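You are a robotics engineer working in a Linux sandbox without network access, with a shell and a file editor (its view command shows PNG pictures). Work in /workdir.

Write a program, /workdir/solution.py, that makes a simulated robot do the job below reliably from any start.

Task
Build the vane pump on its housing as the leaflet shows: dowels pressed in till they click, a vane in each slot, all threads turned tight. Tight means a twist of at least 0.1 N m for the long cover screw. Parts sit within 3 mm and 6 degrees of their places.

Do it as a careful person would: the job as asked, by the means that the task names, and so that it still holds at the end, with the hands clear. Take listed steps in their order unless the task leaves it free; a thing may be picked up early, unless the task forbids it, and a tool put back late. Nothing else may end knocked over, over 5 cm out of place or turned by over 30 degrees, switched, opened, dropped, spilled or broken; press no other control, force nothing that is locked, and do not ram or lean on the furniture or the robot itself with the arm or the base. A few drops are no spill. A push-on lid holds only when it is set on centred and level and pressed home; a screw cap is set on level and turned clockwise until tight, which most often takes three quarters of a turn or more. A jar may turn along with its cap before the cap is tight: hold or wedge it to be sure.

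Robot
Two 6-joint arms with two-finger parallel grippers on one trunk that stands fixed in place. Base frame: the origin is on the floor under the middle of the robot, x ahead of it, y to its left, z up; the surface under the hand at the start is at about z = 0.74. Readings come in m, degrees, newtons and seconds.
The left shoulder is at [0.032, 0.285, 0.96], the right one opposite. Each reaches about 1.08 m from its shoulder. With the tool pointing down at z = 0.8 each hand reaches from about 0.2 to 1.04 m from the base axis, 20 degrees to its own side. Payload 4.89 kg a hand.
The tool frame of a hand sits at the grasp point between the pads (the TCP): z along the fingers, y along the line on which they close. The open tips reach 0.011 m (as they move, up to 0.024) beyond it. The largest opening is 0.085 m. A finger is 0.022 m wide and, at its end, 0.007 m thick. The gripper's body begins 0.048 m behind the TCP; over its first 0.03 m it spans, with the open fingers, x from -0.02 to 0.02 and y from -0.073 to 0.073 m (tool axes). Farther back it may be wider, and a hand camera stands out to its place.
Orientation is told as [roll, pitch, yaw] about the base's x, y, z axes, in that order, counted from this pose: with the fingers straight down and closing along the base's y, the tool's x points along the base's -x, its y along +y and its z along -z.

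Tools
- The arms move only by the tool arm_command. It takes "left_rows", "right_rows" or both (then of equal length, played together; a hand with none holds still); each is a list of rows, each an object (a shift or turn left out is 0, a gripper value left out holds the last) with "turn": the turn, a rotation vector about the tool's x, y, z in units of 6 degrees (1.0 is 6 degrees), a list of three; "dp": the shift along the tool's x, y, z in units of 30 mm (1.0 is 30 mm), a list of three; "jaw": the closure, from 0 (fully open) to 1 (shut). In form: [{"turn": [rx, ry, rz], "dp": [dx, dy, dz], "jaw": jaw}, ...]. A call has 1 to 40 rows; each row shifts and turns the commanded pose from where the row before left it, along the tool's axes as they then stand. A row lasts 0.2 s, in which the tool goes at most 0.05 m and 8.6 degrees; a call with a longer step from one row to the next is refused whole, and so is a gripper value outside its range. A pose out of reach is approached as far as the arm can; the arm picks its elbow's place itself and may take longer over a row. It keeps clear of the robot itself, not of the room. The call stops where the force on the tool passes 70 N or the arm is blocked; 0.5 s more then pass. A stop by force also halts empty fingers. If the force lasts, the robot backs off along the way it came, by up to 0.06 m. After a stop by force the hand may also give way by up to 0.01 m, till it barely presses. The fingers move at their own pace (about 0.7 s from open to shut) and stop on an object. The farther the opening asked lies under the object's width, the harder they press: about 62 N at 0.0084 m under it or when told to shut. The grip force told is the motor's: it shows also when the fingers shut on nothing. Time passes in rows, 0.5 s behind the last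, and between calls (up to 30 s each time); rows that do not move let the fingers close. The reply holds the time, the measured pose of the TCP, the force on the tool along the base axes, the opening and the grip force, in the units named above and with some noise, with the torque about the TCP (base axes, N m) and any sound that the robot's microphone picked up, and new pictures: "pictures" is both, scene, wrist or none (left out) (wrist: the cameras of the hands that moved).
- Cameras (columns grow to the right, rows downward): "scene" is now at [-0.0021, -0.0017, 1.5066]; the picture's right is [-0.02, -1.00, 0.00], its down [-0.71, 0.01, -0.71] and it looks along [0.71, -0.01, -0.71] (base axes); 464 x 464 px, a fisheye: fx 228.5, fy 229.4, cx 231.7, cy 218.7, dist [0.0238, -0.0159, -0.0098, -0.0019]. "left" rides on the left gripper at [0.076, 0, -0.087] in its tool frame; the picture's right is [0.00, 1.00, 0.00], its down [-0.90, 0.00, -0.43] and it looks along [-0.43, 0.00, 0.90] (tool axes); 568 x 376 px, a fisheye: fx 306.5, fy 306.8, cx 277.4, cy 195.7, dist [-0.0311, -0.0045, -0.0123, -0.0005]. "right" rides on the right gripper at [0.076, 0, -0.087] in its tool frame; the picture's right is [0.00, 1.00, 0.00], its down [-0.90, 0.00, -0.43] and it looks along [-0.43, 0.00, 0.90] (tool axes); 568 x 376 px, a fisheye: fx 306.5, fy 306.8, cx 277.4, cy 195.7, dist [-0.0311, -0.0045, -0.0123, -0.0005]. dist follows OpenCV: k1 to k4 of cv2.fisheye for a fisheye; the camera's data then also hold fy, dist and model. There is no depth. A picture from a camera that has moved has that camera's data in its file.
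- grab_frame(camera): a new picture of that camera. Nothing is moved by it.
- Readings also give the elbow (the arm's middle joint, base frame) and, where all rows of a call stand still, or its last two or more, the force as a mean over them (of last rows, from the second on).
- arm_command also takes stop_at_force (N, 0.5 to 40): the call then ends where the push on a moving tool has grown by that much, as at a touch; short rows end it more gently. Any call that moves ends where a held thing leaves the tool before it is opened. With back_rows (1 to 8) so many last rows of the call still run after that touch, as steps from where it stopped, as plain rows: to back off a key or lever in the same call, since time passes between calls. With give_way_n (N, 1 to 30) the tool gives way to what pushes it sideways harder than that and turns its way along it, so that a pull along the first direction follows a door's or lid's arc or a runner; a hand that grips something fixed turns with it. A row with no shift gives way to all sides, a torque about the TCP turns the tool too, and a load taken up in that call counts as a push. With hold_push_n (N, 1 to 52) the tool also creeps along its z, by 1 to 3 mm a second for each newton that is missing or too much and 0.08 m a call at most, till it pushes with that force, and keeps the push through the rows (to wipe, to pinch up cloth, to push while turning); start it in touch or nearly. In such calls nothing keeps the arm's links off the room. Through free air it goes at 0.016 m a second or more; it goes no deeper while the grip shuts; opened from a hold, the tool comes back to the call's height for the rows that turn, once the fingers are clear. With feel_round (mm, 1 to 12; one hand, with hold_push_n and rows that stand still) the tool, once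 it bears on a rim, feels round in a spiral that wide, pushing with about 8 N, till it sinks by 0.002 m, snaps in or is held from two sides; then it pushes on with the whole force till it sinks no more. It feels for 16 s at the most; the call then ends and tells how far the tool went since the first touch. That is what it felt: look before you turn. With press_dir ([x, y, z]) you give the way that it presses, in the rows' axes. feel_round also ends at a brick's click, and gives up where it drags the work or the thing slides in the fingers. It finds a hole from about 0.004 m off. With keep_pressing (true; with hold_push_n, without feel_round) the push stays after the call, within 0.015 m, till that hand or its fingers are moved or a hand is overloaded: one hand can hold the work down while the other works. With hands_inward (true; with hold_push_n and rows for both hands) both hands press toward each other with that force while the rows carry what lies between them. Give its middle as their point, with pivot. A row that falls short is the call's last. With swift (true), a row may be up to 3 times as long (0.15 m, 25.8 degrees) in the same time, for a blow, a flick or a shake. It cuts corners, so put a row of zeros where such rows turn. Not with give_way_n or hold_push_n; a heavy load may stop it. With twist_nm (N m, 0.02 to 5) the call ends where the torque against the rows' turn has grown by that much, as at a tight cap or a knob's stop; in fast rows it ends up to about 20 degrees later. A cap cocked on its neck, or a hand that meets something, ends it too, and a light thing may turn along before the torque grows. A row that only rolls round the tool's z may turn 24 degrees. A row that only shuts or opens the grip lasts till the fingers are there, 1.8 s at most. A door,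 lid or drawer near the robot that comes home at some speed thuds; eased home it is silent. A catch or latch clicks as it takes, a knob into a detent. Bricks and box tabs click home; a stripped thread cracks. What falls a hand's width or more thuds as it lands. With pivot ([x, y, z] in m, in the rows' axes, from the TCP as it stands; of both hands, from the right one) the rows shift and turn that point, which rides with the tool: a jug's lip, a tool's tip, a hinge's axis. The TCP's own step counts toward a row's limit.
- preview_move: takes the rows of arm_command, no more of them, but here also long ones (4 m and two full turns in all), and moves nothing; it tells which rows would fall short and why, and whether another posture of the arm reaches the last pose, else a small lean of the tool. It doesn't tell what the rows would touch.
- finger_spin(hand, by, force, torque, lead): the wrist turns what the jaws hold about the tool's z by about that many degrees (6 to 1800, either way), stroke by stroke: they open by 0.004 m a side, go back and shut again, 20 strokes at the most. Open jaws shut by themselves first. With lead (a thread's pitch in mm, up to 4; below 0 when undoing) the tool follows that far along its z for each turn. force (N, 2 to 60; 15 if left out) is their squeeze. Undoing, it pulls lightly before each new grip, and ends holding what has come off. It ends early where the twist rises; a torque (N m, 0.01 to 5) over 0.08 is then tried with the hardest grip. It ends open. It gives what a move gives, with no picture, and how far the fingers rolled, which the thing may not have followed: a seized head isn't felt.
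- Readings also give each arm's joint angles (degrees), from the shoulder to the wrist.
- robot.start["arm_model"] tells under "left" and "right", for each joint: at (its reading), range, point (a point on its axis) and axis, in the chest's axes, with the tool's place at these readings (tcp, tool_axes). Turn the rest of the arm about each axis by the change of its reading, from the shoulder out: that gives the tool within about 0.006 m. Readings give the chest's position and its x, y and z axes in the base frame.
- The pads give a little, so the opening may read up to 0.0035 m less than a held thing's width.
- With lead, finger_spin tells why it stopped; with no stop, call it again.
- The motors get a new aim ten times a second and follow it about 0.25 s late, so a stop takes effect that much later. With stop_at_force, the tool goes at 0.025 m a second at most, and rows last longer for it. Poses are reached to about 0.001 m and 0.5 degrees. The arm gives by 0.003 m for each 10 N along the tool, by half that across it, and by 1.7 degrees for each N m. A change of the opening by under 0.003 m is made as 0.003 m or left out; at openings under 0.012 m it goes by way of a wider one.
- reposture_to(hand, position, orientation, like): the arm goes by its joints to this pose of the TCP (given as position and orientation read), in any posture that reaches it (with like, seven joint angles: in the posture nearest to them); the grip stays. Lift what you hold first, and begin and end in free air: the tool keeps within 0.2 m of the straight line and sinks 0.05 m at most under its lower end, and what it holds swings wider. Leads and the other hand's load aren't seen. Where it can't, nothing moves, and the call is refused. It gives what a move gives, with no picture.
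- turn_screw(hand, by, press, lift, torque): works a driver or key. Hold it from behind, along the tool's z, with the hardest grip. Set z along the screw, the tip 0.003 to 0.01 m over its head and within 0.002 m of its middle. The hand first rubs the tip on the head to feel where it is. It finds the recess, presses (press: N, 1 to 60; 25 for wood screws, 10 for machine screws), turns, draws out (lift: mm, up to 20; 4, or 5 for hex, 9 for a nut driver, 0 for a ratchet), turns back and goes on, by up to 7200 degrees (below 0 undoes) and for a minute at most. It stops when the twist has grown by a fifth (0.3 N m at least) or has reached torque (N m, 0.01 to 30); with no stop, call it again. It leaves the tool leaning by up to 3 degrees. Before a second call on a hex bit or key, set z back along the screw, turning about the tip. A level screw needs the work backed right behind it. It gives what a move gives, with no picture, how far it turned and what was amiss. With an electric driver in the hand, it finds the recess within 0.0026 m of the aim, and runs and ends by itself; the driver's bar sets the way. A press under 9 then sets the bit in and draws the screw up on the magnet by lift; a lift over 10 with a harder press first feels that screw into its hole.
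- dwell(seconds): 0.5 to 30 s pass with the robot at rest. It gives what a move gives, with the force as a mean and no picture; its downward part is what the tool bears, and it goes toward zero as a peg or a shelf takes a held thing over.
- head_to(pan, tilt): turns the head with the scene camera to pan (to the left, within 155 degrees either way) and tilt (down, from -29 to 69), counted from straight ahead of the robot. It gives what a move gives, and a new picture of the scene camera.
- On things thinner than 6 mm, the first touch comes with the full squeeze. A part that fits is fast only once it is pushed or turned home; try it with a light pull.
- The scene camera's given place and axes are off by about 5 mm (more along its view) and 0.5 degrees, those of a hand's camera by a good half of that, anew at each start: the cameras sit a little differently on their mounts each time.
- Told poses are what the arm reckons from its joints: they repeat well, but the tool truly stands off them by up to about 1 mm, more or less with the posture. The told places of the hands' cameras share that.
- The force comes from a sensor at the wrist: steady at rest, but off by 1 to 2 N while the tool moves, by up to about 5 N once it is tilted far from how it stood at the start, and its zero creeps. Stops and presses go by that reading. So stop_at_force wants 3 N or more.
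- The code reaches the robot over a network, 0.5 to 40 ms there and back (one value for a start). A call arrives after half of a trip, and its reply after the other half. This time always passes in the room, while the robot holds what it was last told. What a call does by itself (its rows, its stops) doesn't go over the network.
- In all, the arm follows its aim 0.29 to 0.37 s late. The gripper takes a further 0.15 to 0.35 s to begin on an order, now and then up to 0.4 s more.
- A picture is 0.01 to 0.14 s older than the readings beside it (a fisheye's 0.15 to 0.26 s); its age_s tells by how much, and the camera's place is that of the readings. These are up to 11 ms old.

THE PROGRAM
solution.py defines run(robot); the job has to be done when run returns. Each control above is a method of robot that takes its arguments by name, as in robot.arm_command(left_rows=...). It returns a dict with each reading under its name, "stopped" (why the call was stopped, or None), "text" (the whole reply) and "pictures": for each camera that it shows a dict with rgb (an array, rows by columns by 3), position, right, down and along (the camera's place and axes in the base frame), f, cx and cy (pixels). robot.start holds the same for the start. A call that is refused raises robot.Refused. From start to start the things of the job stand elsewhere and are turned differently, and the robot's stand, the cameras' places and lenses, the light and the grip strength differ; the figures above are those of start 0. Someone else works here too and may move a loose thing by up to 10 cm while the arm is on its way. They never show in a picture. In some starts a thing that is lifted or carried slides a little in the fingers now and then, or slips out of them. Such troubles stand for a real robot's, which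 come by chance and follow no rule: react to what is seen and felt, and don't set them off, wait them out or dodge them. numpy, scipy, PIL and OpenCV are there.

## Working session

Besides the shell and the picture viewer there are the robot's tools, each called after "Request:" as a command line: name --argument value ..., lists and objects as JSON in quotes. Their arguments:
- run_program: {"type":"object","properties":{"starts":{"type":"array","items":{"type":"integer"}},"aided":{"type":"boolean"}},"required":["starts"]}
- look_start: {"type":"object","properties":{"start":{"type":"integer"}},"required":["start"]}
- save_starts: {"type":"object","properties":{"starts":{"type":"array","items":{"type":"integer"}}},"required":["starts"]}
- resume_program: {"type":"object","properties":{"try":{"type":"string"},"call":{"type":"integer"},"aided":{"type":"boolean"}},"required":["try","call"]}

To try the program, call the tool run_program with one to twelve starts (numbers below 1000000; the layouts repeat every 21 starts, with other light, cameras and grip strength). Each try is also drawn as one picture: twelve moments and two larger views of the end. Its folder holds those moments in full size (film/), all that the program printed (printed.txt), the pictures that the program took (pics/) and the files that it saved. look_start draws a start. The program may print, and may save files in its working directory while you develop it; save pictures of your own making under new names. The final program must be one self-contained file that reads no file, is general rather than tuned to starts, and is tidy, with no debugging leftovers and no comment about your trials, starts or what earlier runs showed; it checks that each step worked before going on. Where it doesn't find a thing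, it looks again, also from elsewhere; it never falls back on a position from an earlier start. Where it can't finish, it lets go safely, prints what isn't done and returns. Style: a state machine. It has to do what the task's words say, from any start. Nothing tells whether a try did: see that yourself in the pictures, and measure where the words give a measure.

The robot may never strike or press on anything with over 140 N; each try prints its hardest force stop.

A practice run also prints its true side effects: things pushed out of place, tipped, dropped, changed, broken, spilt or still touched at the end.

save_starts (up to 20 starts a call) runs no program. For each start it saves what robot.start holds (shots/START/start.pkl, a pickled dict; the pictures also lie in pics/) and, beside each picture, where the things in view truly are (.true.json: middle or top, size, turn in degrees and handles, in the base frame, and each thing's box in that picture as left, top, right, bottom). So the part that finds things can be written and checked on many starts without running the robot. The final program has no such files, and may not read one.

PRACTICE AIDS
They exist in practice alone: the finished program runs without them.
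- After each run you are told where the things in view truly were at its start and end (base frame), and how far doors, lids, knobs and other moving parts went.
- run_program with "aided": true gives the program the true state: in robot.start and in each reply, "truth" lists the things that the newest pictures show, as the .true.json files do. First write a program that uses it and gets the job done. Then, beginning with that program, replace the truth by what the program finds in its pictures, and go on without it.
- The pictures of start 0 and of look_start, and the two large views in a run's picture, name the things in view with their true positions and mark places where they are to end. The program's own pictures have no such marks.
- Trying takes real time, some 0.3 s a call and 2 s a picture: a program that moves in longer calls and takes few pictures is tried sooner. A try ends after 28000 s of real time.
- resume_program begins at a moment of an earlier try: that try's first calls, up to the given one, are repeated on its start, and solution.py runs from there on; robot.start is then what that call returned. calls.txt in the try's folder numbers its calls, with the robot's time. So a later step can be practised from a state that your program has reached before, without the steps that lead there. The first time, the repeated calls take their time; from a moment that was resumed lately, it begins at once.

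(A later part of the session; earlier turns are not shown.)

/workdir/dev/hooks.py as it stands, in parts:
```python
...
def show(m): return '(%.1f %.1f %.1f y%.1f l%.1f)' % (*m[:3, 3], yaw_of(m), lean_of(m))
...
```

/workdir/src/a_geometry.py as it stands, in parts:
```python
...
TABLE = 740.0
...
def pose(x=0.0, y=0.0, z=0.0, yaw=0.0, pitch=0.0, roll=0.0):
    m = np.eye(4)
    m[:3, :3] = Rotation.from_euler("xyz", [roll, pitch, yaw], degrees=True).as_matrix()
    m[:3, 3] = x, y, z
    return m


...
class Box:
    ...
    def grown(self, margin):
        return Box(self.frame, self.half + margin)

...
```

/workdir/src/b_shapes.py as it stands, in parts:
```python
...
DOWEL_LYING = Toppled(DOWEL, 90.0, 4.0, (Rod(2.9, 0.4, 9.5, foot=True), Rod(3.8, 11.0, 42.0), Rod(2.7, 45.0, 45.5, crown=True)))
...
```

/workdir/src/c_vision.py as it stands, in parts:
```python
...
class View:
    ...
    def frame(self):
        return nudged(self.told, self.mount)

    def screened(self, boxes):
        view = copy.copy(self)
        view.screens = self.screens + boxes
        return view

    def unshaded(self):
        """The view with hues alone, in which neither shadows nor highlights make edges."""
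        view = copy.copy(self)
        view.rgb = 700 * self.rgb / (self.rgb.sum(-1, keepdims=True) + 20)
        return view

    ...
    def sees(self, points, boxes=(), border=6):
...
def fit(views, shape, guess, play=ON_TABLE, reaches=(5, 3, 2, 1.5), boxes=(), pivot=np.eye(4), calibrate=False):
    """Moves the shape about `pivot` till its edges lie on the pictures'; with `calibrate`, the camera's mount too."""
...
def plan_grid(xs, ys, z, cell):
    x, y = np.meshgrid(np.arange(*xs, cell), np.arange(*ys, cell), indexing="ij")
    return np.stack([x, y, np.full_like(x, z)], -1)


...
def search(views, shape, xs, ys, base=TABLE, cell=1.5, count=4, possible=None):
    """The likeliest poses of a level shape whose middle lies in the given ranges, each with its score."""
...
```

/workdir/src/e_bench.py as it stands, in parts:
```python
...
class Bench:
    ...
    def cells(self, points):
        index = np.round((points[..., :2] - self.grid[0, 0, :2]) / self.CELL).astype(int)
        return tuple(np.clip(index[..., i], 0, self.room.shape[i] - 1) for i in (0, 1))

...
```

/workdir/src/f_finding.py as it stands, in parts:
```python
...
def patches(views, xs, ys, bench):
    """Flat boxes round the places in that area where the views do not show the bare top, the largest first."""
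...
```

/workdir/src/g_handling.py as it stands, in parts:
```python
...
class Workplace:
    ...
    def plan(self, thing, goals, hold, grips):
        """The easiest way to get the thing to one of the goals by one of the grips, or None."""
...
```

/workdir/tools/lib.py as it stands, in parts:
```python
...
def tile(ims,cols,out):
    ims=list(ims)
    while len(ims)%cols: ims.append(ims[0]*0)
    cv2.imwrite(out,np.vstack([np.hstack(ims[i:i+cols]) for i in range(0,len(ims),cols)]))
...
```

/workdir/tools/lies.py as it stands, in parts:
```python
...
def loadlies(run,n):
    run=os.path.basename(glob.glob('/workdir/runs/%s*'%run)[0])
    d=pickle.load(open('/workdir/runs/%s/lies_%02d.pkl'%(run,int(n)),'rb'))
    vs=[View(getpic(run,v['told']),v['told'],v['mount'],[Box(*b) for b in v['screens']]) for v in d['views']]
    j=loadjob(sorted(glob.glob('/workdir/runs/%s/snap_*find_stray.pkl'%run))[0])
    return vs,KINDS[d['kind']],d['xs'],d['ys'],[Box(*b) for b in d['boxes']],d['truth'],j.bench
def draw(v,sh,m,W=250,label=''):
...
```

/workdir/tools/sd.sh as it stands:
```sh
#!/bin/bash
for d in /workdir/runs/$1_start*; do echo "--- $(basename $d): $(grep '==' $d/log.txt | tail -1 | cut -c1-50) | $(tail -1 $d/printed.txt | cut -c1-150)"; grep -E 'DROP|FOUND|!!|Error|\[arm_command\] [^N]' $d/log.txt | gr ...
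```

Request:
run_program --starts '[3,7,11,14]' --aided true

```text
start 3: the program ran to its end; ended at 911 s after 532 calls; force stops 0; side effects: none; picture: runs/040_start3/film.png
truly, at the start (base frame, m): vane pump housing middle [0.809, 0.035, 0.757], turned 125.0 degrees; lip seal middle [0.947, 0.083, 0.744], turned 124.0 degrees; bronze port plate middle [0.942, 0.229, 0.744], turned 95.0 degrees; cam ring middle [0.675, 0.291, 0.75], turned 22.0 degrees; slotted rotor middle [0.71, 0.17, 0.765], turned 32.0 degrees; carbon vane middle [0.84, -0.08, 0.754], turned 0.0 degrees; carbon vane middle [0.84, -0.12, 0.754], turned 0.0 degrees; carbon vane middle [0.84, -0.16, 0.754], turned 0.0 degrees; carbon vane middle [0.88, -0.12, 0.754], turned 0.0 degrees; carbon vane middle [0.88, -0.16, 0.754], turned 0.0 degrees; vane pump cover middle [0.685, -0.141, 0.752], turned -23.0 degrees; stepped dowel middle [0.87, 0.358, 0.776], turned -90.0 degrees; stepped dowel middle [0.87, 0.324, 0.776], turned -90.0 degrees; long cover screw middle [0.87, -0.23, 0.768], turned -90.0 degrees; long cover screw middle [0.87, -0.27, 0.768], turned -90.0 degrees; electric cross screwdriver middle [0.85, -0.371, 0.899], turned 0.0 degrees
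truly, at the end (base frame, m): vane pump housing middle [0.701, 0.01, 0.757], turned 90.0 degrees; bronze port plate middle [0.701, 0.01, 0.778], turned 90.0 degrees; cam ring middle [0.701, 0.01, 0.792], turned -90.0 degrees; slotted rotor middle [0.701, 0.01, 0.788], turned 32.0 degrees; carbon vane middle [0.689, 0.003, 0.792], turned 31.0 degrees; carbon vane middle [0.689, 0.017, 0.792], turned -29.0 degrees; carbon vane middle [0.909, -0.046, 0.742], turned -115.0 degrees; carbon vane middle [0.88, -0.12, 0.754], turned 0.0 degrees; carbon vane middle [0.88, -0.16, 0.754], turned 0.0 degrees; vane pump cover middle [0.685, -0.141, 0.752], turned -23.0 degrees; stepped dowel middle [0.685, -0.024, 0.787], turned -121.0 degrees; stepped dowel middle [0.717, 0.044, 0.787], turned -52.0 degrees; long cover screw middle [0.87, -0.23, 0.768], turned -90.0 degrees; long cover screw middle [0.87, -0.27, 0.768], turned -90.0 degrees; electric cross screwdriver middle [0.85, -0.371, 0.899], turned 0.0 degrees
truly, parts that move: way bar (green end pushed in: it drives in; red: o slides from -5 (shut) to 5 (open) mm: 5 at the start, 5 to 5 on the way, 5 at the end; electric cross screwdriver shaft turns from 0 (shut) to 360 (open) degrees: 0 at the start, 0 to 0 on the way, 0 at the end
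set_dowel: the dowel has left the fingers
set_vane: the vane has left the fingers
set_vane: the vane is not between the fingers
set_vane: the vane is not between the fingers
set_vane: the vane is not between the fingers
set_vane: the vane is not between the fingers
set_vane: the vane is not between the fingers
set_vane: the vane is not between the fingers
Not done: 3 x vane not built in; 1 x cover not built in; 2 x screw not built in

start 7: the program ran to its end; ended at 1001 s after 475 calls; force stops 0; side effects: none; picture: runs/040_start7/film.png
truly, at the start (base frame, m): vane pump housing middle [0.905, -0.055, 0.757], turned -57.0 degrees; lip seal middle [0.91, 0.071, 0.744], turned -67.0 degrees; bronze port plate middle [0.802, 0.309, 0.744], turned 117.0 degrees; cam ring middle [0.788, 0.094, 0.75], turned -26.0 degrees; slotted rotor middle [0.96, 0.145, 0.765], turned -141.0 degrees; carbon vane middle [0.89, -0.22, 0.754], turned 0.0 degrees; carbon vane middle [0.89, -0.26, 0.754], turned 0.0 degrees; carbon vane middle [0.93, -0.26, 0.754], turned 0.0 degrees; vane pump cover middle [0.749, -0.28, 0.752], turned -144.0 degrees; stepped dowel middle [0.92, 0.258, 0.776], turned -90.0 degrees; stepped dowel middle [0.92, 0.224, 0.776], turned -90.0 degrees; long cover screw middle [0.92, -0.33, 0.768], turned -90.0 degrees; long cover screw middle [0.92, -0.37, 0.768], turned -90.0 degrees; electric cross screwdriver middle [0.9, -0.471, 0.899], turned 0.0 degrees
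truly, at the end (base frame, m): vane pump housing middle [0.741, -0.049, 0.757], turned -90.0 degrees; bronze port plate middle [0.741, -0.049, 0.778], turned 90.0 degrees; cam ring middle [0.741, -0.049, 0.792], turned -90.0 degrees; slotted rotor middle [0.741, -0.049, 0.788], turned -150.0 degrees; carbon vane middle [0.886, -0.191, 0.753], turned 19.0 degrees; carbon vane middle [0.89, -0.22, 0.754], turned 0.0 degrees; carbon vane middle [0.89, -0.26, 0.754], turned 0.0 degrees; carbon vane middle [0.93, -0.18, 0.754], turned 0.0 degrees; carbon vane middle [0.93, -0.22, 0.754], turned 0.0 degrees; carbon vane middle [0.93, -0.26, 0.754], turned 0.0 degrees; vane pump cover middle [0.749, -0.28, 0.752], turned -144.0 degrees; stepped dowel middle [0.725, -0.083, 0.787], turned 168.0 degrees; stepped dowel middle [0.757, -0.015, 0.787], turned -102.0 degrees; long cover screw middle [0.92, -0.33, 0.768], turned -90.0 degrees; long cover screw middle [0.92, -0.37, 0.768], turned -90.0 degrees; electric cross screwdriver middle [0.9, -0.471, 0.899], turned 0.0 degrees
truly, parts that move: way bar (green end pushed in: it drives in; red: o slides from -5 (shut) to 5 (open) mm: 5 at the start, 5 to 5 on the way, 5 at the end; electric cross screwdriver shaft turns from 0 (shut) to 360 (open) degrees: 0 at the start, 0 to 0 on the way, 0 at the end
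set_seal: the lip seal has left the fingers
set_dowel: the dowel has left the fingers
set_plate: the port plate is not where it was
set_rotor: the rotor has left the fingers
set_vane: the vane has left the fingers
stand_up: no grip gets at the toppled vane
stand_up: no grip gets at the toppled vane
stand_up: no grip gets at the toppled vane
stand_up: no grip gets at the toppled vane
stand_up: no grip gets at the toppled vane
stand_up: no grip gets at the toppled vane
Not done: 6 x vane not built in; 1 x cover not built in; 2 x screw not built in

start 11: the program ran to its end; ended at 718 s after 315 calls; force stops 0; side effects: none; picture: runs/040_start11/film.png
truly, at the start (base frame, m): vane pump housing middle [0.731, -0.108, 0.757], turned -117.0 degrees; lip seal middle [0.792, 0.333, 0.744], turned -141.0 degrees; bronze port plate middle [1.009, 0.376, 0.744], turned 129.0 degrees; cam ring middle [0.857, 0.079, 0.75], turned 14.0 degrees; slotted rotor middle [0.673, 0.081, 0.765], turned 91.0 degrees; carbon vane middle [0.84, -0.18, 0.754], turned 0.0 degrees; carbon vane middle [0.84, -0.22, 0.754], turned 0.0 degrees; carbon vane middle [0.84, -0.26, 0.754], turned 0.0 degrees; carbon vane middle [0.88, -0.22, 0.754], turned 0.0 degrees; carbon vane middle [0.88, -0.26, 0.754], turned 0.0 degrees; vane pump cover middle [0.697, -0.27, 0.752], turned -5.0 degrees; stepped dowel middle [0.87, 0.258, 0.776], turned -90.0 degrees; stepped dowel middle [0.87, 0.224, 0.776], turned -90.0 degrees; long cover screw middle [0.87, -0.33, 0.768], turned -90.0 degrees; long cover screw middle [0.87, -0.37, 0.768], turned -90.0 degrees; electric cross screwdriver middle [0.85, -0.471, 0.899], turned 0.0 degrees
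truly, at the end (base frame, m): vane pump housing middle [0.692, -0.06, 0.757], turned -90.0 degrees; lip seal middle [0.692, -0.06, 0.77], turned -168.0 degrees; bronze port plate middle [1.009, 0.376, 0.744], turned 129.0 degrees; cam ring middle [0.857, 0.079, 0.75], turned 14.0 degrees; slotted rotor middle [0.673, 0.081, 0.765], turned 91.0 degrees; vane pump cover middle [0.697, -0.27, 0.752], turned -5.0 degrees; stepped dowel middle [0.803, -0.082, 0.744], turned 6.0 degrees; stepped dowel middle [0.708, -0.026, 0.787], turned -145.0 degrees; long cover screw middle [0.87, -0.37, 0.768], turned -90.0 degrees; electric cross screwdriver middle [0.85, -0.471, 0.899], turned 0.0 degrees; way bar (green end pushed in: it drives in; red: o middle [0.85, -0.476, 0.848], slid to 0.005 (shut -0.005, open 0.005)
truly, parts that move: way bar (green end pushed in: it drives in; red: o slides from -5 (shut) to 5 (open) mm: 5 at the start, 5 to 5 on the way, 5 at the end; electric cross screwdriver shaft turns from 0 (shut) to 360 (open) degrees: 0 at the start, 0 to 0 on the way, 0 at the end
set_dowel: the dowel has left the fingers
set_dowel: the dowel has left the fingers
find_stray: the dowel is not found
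stand_up: no grip gets at the toppled dowel
stand_up: no grip gets at the toppled dowel
stand_up: no grip gets at the toppled dowel
stand_up: no grip gets at the toppled dowel
stand_up: no grip gets at the toppled dowel
Not done: 1 x dowel not built in; 1 x port plate not built in; 1 x cam ring not built in; 1 x rotor not built in; 6 x vane not built in; 1 x cover not built in; 2 x screw not built in

start 14: the program ran to its end; ended at 648 s after 294 calls; force stops 0; side effects: none; picture: runs/040_start14/film.png
truly, at the start (base frame, m): vane pump housing middle [0.863, -0.022, 0.757], turned -91.0 degrees; lip seal middle [0.969, 0.159, 0.744], turned 130.0 degrees; bronze port plate middle [0.758, 0.085, 0.744], turned -176.0 degrees; cam ring middle [0.883, 0.129, 0.75], turned 92.0 degrees; slotted rotor middle [0.693, 0.287, 0.765], turned 47.0 degrees; carbon vane middle [0.84, -0.18, 0.754], turned 0.0 degrees; carbon vane middle [0.84, -0.22, 0.754], turned 0.0 degrees; carbon vane middle [0.84, -0.26, 0.754], turned 0.0 degrees; carbon vane middle [0.88, -0.18, 0.754], turned 0.0 degrees; carbon vane middle [0.88, -0.22, 0.754], turned 0.0 degrees; carbon vane middle [0.88, -0.26, 0.754], turned 0.0 degrees; vane pump cover middle [0.681, -0.041, 0.752], turned 132.0 degrees; stepped dowel middle [0.87, 0.258, 0.776], turned -90.0 degrees; stepped dowel middle [0.87, 0.224, 0.776], turned -90.0 degrees; long cover screw middle [0.87, -0.33, 0.768], turned -90.0 degrees; long cover screw middle [0.87, -0.37, 0.768], turned -90.0 degrees
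truly, at the end (base frame, m): vane pump housing middle [0.661, 0.089, 0.757], turned -90.0 degrees; bronze port plate middle [0.758, 0.085, 0.744], turned -176.0 degrees; cam ring middle [0.883, 0.129, 0.75], turned 92.0 degrees; slotted rotor middle [0.635, 0.326, 0.761], turned 55.0 degrees; vane pump cover middle [0.681, -0.041, 0.752], turned 132.0 degrees; stepped dowel middle [0.87, 0.258, 0.776], turned -90.0 degrees; stepped dowel middle [0.87, 0.224, 0.776], turned -90.0 degrees; long cover screw middle [0.87, -0.33, 0.768], turned -90.0 degrees; long cover screw middle [0.87, -0.37, 0.768], turned -90.0 degrees; electric cross screwdriver middle [0.85, -0.471, 0.899], turned 0.0 degrees; way bar (green end pushed in: it drives in; red: o middle [0.85, -0.475, 0.848], slid to 0.005 (shut -0.005, open 0.005)
truly, parts that move: way bar (green end pushed in: it drives in; red: o slides from -5 (shut) to 5 (open) mm: 5 at the start, 5 to 5 on the way, 5 at the end
set_seal: the lip seal has left the fingers
find_stray: the lip seal is not found
find_stray: the lip seal is not found
stand_up: the toppled lip seal is in the fingers' way
find_stray: the lip seal is not found
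stand_up: the toppled lip seal is not between the fingers
stand_up: the toppled lip seal is in the fingers' way
Not done: 1 x lip seal not built in; 2 x dowel not built in; 1 x port plate not built in; 1 x cam ring not built in; 1 x rotor not built in; 6 x vane not built in; 1 x cover not built in; 2 x screw not built in
```

```bash
cd /workdir; tools/sd.sh 040
```

```text
--- 040_start11:  314 #208 == done  t=712 cpu=152 | Not done: 1 x dowel not built in; 1 x port plate not built in; 1 x cam ring not built in; 1 x rotor not built in; 6 x vane not built in; 1 x cover not
 123 -- DROP dowel row 0 of 12
 148 FOUND dowel 90.0 [843.6 135.2 744. ] yaw -102 truth [([843, 135, 744], -11.0, 90)]
 193 -- DROP dowel row 6 of 13
 219 !! find_stray: the dowel is not found
 266 FOUND dowel 90.0 [1140.7  340.7  744. ] yaw 86 truth [([803, -82, 744], 6.0, 90)]
 266 !! stand_up: no grip gets at the dowel
 278 FOUND dowel 90.0 [1140.9  343.8  744. ] yaw -91 truth [([803, -82, 744], 6.0, 90)]
 278 !! stand_up: no grip gets at the dowel
 290 FOUND dowel 90.0 [1140.5  340.6  744. ] yaw 85 truth [([803, -82, 744], 6.0, 90)]
 290 !! stand_up: no grip gets at the dowel
 302 FOUND dowel 90.0 [1140.6  343.1  744. ] yaw -91 truth [([803, -82, 744], 6.0, 90)]
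 302 !! stand_up: no grip gets at the dowel
 314 FOUND dowel 90.0 [1140.8  342.1  744. ] yaw 86 truth [([803, -82, 744], 6.0, 90)]
 314 !! stand_up: no grip gets at the dowel
--- 040_start14:  293 #169 == done  t=644 cpu=162 | Not done: 1 x lip seal not built in; 2 x dowel not built in; 1 x port plate not built in; 1 x cam ring not built in; 1 x rotor not built in; 6 x vane 
  94 -- DROP lip seal row 1 of 11
 121 !! find_stray: the lip seal is not found
 166 !! find_stray: the lip seal is not found
 190 FOUND lip seal 90.0 [640.4 325.4 752. ] yaw 59 truth [([969, 159, 789], 130.0, 0)]
 196 !! stand_up: the lip seal is in the fingers' way
 220 !! find_stray: the lip seal is not found
 265 FOUND lip seal 90.0 [632.8 316.5 752. ] yaw -125 truth [([969, 159, 789], 130.0, 0)]
 271 !! stand_up: the lip seal is not between the fingers
 289 FOUND lip seal 90.0 [628.9 333.7 752. ] yaw 60 truth [([969, 159, 789], 130.0, 0)]
 293 !! stand_up: the lip seal is in the fingers' way
--- 040_start3:  531 #285 == done  t=907 cpu=92 | Not done: 3 x vane not built in; 1 x cover not built in; 2 x screw not built in
 117 [arm_command] stopped in row 8 (left hand): it sank and bears again, or is held from two sides; the commanded pose is now the
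 129 -- DROP dowel row 5 of 12
 142 FOUND dowel 90.0 [766.4  88.  743.9] yaw -120 truth [([767, 89, 744], 150.0, 90)]
 372 -- DROP vane row 0 of 16
 379 FOUND vane 0.0 [839.7 -80.  754. ] yaw 180 host vane rack truth [([880, -120, 754], 0.0, 0)]
 389 !! set_vane: the vane is not between the fingers
 428 !! set_vane: the vane is not between the fingers
 434 FOUND vane 0.0 [840.3 -80.  754. ] yaw 180 host vane rack truth [([880, -120, 754], 0.0, 0)]
 443 !! set_vane: the vane is not between the fingers
 479 !! set_vane: the vane is not between the fingers
 485 FOUND vane 0.0 [840.1 -79.9 754. ] yaw 180 host vane rack truth [([880, -120, 754], 0.0, 0)]
 494 !! set_vane: the vane is not between the fingers
 531 !! set_vane: the vane is not between the fingers
--- 040_start7:  474 #361 == done  t=994 cpu=158 | Not done: 6 x vane not built in; 1 x cover not built in; 2 x screw not built in
  98 -- DROP lip seal row 0 of 9
 111 FOUND lip seal 0.0 [899.9  63.9 743.9] yaw -0 truth [([901, 64, 744], -63.0, 0)]
 141 [arm_command] stopped in row 8 (left hand): it sank and bears again, or is held from two sides; the commanded pose is now the
 192 [arm_command] stopped in row 12 (left hand): the held thing left the tool; the commanded pose is now the measured one 
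 205 FOUND dowel 90.0 [872.3 -34.1 744. ] yaw -56 truth [([873, -34, 744], -146.0, 90)]
 227 FOUND dowel 90.0 [840.5 -39.6 744. ] yaw 91 truth [([840, -40, 744], 0.0, 90)]
 266 !! set_plate: the port plate is not where it was
 344 [arm_command] stopped in row 5 (left hand): the held thing left the tool; the commanded pose is now the measured one 
 356 FOUND rotor 0.0 [958.  143.3 765.4] yaw 39 truth [([959, 144, 765], -141.0, 0)]
 389 -- DROP vane row 0 of 9
 402 FOUND vane 90.0 [ 886.  -190.5  753.3] yaw 109 truth [([886, -191, 753], 19.0, 90)]
 402 !! stand_up: no grip gets at the vane
 414 FOUND vane 90.0 [ 886.  -190.7  753.4] yaw 109 truth [([886, -191, 753], 19.0, 90)]
 414 !! stand_up: no grip gets at the vane
 426 FOUND vane 90.0 [ 886.1 -190.8  753.4] yaw 110 truth [([886, -191, 753], 19.0, 90)]
 426 !! stand_up: no grip gets at the vane
 450 FOUND vane 90.0 [ 886.1 -190.6  753.6] yaw 110 truth [([886, -191, 753], 19.0, 90)]
 450 !! stand_up: no grip gets at the vane
 462 FOUND vane 90.0 [ 885.8 -190.7  753.4] yaw 110 truth [([886, -191, 753], 19.0, 90)]
 462 !! stand_up: no grip gets at the vane
 474 FOUND vane 90.0 [ 886.1 -190.6  753.3] yaw 109 truth [([886, -191, 753], 19.0, 90)]
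 474 !! stand_up: no grip gets at the vane
```

```bash
cd /workdir; grep -E 'lies' runs/040_start11/log.txt | sed -n 3,12p | cut -c1-200;  grep -E 'lies|MOVED|DROP' runs/040_start14/log.txt | head -12 | cut -c1-200; cd tools; python - <<'E'
from lies import *
ims=[]
for run,n,i in (('040_start11',3,1),('040_start11',4,1),('040_start14',1,0),('040_start14',1,2)):
    vs=loadlies(run,n)[0]; ims.append(vs[i].rgb.clip(0,255).astype(np.uint8)[::-1,::-1,::-1])
tile(ims,2,'/workdir/view/a.png')
E
```

```text
 142 #69        lies 3: 0 (673 75 779 y-0) 0.26; 0 (675 90 779 y0) 0.17; 90 (697 82 779 y-88) -0.01 truth [([843, 135, 744], -11.0, 90)]
 148 #71        lies 4: 90 (1000 345 748 y129) 0.16; 90 (999 346 748 y129) 0.12; 90 (991 356 748 y-51) 0.11 truth [([843, 135, 744], -11.0, 90)]
 201 #115       lies 5: 90 (770 -4 740 y-81) 0.62; 90 (770 -5 740 y-84) 0.54; 90 (655 -97 747 y-88) 0.51 truth [([771, -5, 744], 7.0, 90)]
 207 #115       lies 6:  truth [([803, -82, 744], 6.0, 90)]
 213 #119       lies 7: 90 (654 -86 747 y90) 0.39; 90 (654 -86 747 y90) 0.34; 90 (654 -99 747 y91) 0.32 truth [([803, -82, 744], 6.0, 90)]
 219 #125       lies 8: 90 (689 -110 773 y-2) 0.26; 90 (690 -110 773 y1) 0.25; 90 (704 -110 773 y-2) 0.24 truth [([803, -82, 744], 6.0, 90)]
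 246 #157       lies 9: 0 (672 98 740 y-0) 0.64; 90 (726 -98 747 y90) 0.60; 90 (726 -99 747 y-92) 0.58 truth [([803, -82, 744], 6.0, 90)]
 252 #159       lies 10: 0 (664 89 779 y-0) 0.20; 0 (662 99 779 y0) 0.12; 90 (658 99 779 y47) -0.05 truth [([803, -82, 744], 6.0, 90)]
 259 #163       lies 11: 90 (727 -85 747 y-92) 0.37; 90 (727 -84 747 y91) 0.36; 90 (726 -98 747 y-92) 0.32 truth [([803, -82, 744], 6.0, 90)]
 266 #163       lies 12: 90 (1141 341 740 y86) 0.55; 90 (1141 342 740 y89) 0.54; 90 (1140 328 740 y87) 0.50 truth [([803, -82, 744], 6.0, 90)]
  94 #35  -- DROP lip seal row 1 of 11
 101 #53        lies 1: 180 (667 92 774 y-0) 0.61; 90 (688 -31 764 y43) 0.51; 90 (688 -31 764 y-137) 0.50 truth [([969, 159, 789], 130.0, 0)]
 107 #55        lies 2: 180 (661 90 774 y0) 0.30; 0 (661 89 774 y-0) 0.19; 0 (657 92 774 y-0) 0.19 truth [([969, 159, 789], 130.0, 0)]
 114 #57        lies 3: 180 (682 -39 764 y-0) 0.14; 180 (676 -38 764 y-0) 0.14; 90 (691 -24 750 y33) 0.11 truth [([969, 159, 789], 130.0, 0)]
 121 #57        lies 4:  truth [([969, 159, 789], 130.0, 0)]
 148 #80        lies 5: 180 (633 318 740 y-0) 0.52; 0 (629 320 740 y-0) 0.48; 180 (688 141 747 y-0) 0.46 truth [([969, 159, 789], 130.0, 0)]
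 154 #81        lies 6: 90 (630 319 740 y-124) 0.40; 90 (630 319 740 y56) 0.40; 0 (628 318 740 y0) 0.32 truth [([969, 159, 789], 130.0, 0)]
 160 #82        lies 7: 90 (694 136 747 y-2) 0.25; 90 (694 136 747 y178) 0.25; 180 (688 139 747 y0) 0.19 truth [([969, 159, 789], 130.0, 0)]
 166 #84        lies 8: 90 (658 143 773 y179) 0.24; 90 (658 143 773 y-1) 0.22; 0 (660 146 773 y0) 0.20 truth [([969, 159, 789], 130.0, 0)]
 172 #103       lies 9: 180 (668 92 774 y-0) 0.62; 90 (627 332 740 y71) 0.60; 90 (644 323 740 y49) 0.59 truth [([969, 159, 789], 130.0, 0)]
 178 #105       lies 10: 180 (661 90 774 y-0) 0.30; 0 (660 90 774 y0) 0.22; 180 (664 95 774 y0) 0.20 truth [([969, 159, 789], 130.0, 0)]
 184 #107       lies 11: 90 (640 325 740 y59) 0.51; 90 (640 325 740 y-121) 0.51; 180 (641 335 740 y-0) 0.37 truth [([969, 159, 789], 130.0, 0)]
```

View /workdir/view/a.png

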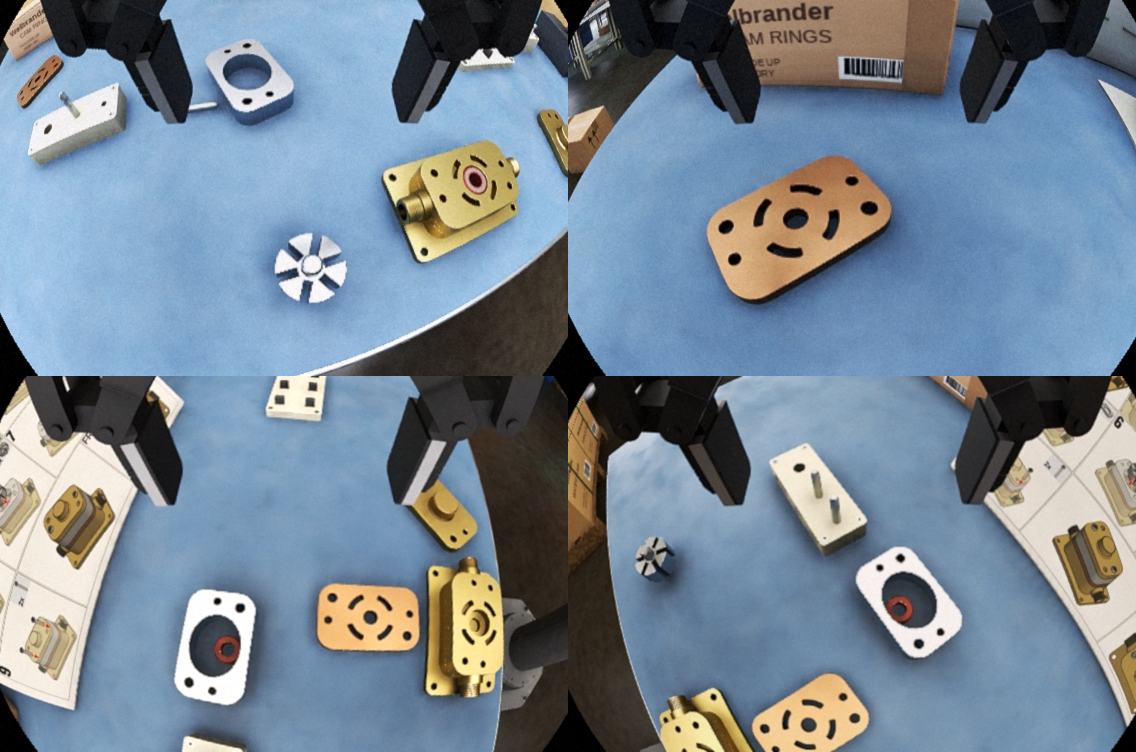

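```bash
cd /workdir/tools; python - <<'E'
from lies import *
vs,kind,xs,ys,boxes,truth,bench=loadlies('040_start11',9)
views=[v.screened([b.grown(np.array([2,2,-.5])) for b in boxes]) for v in vs]
print([(p.frame[:2,3].round().tolist(),(2*p.half[:2]).round().tolist()) for p in patches(views,xs,ys,bench)])
hs=[v.unshaded() for v in views]
print([(round(s,2),show(m)) for s,m in search(hs,DOWEL_LYING,(785,820),(-115,-50),TABLE,1.3,2)])
for vv in (hs,hs[:6],hs[6:]):
    r=fit(vv,DOWEL_LYING,pose(803,-82,740,96),(3,3,.3,.05,.05,6),(4,3,2,1.5)); print(show(r.pose),r.support,r.seen)
ims=[draw(v,DOWEL_LYING,pose(803,-82,740,96),200) for v in vs if v.sees(np.array([[803,-82,744.]]))[0]][:5]
v2=loadlies('040_start11',12)[0]
ims+=[cv2.resize(v2[0].rgb.clip(0,255).astype(np.uint8)[::-1,::-1,::-1][:,96:472],(200,200))]+[draw(v,DOWEL_LYING,pose(1141,341,740,86),200) for v in v2]
tile(ims,5,'/workdir/view/a.png')
E
```

```text
[([1182.0, -373.0], [15.0, 84.0]), ([1147.0, 358.0], [16.0, 36.0]), ([1110.0, -378.0], [40.0, 26.0]), ([1139.0, -409.0], [18.0, 18.0]), ([1153.0, -420.0], [8.0, 4.0]), ([666.0, 98.0], [4.0, 6.0])]
[(0.36, '(802.8 -81.6 740.0 y-80.0 l0.0)'), (0.25, '(805.4 -95.9 740.0 y100.0 l0.0)')]
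(803.4 -81.4 740.0 y95.2 l0.0) 0.7042042042042042 1.0
(805.3 -82.2 740.0 y94.7 l0.0) 0.6366782006920415 1.0
(803.4 -81.3 740.0 y94.5 l0.0) 0.7195767195767195 1.0
```

View /workdir/view/a.png

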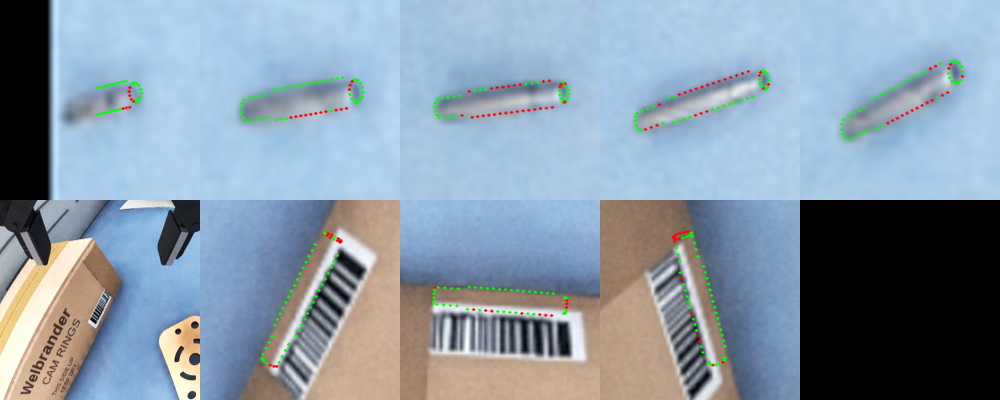

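```bash
cd /workdir/tools; python - <<'E'
from lies import *
vs,kind,xs,ys,boxes,truth,bench=loadlies('040_start11',9)
grid=plan_grid((560,1300),(-700,700),TABLE,1.5)
acc=0;w=1e-6
for v in vs:
    im,seen=v.plan(grid); k=seen/np.linalg.norm(grid-v.frame[:3,3],axis=-1)**8*1e20; acc=acc+im*k[...,None]; w=w+k
im=(acc/w[...,None]).clip(0,255).astype(np.uint8)[...,::-1].copy()
for t,c in (((bench.top[bench.cells(grid)]>0),(0,0,255)),(bench.room[bench.cells(grid)]>0,(0,255,0))):
    im[cv2.morphologyEx(t.astype(np.uint8),cv2.MORPH_GRADIENT,np.ones((2,2)))>0]=c
cv2.imwrite('/workdir/view/a.png',im[::-1,::-1])
E
```

```text
(no output)
```

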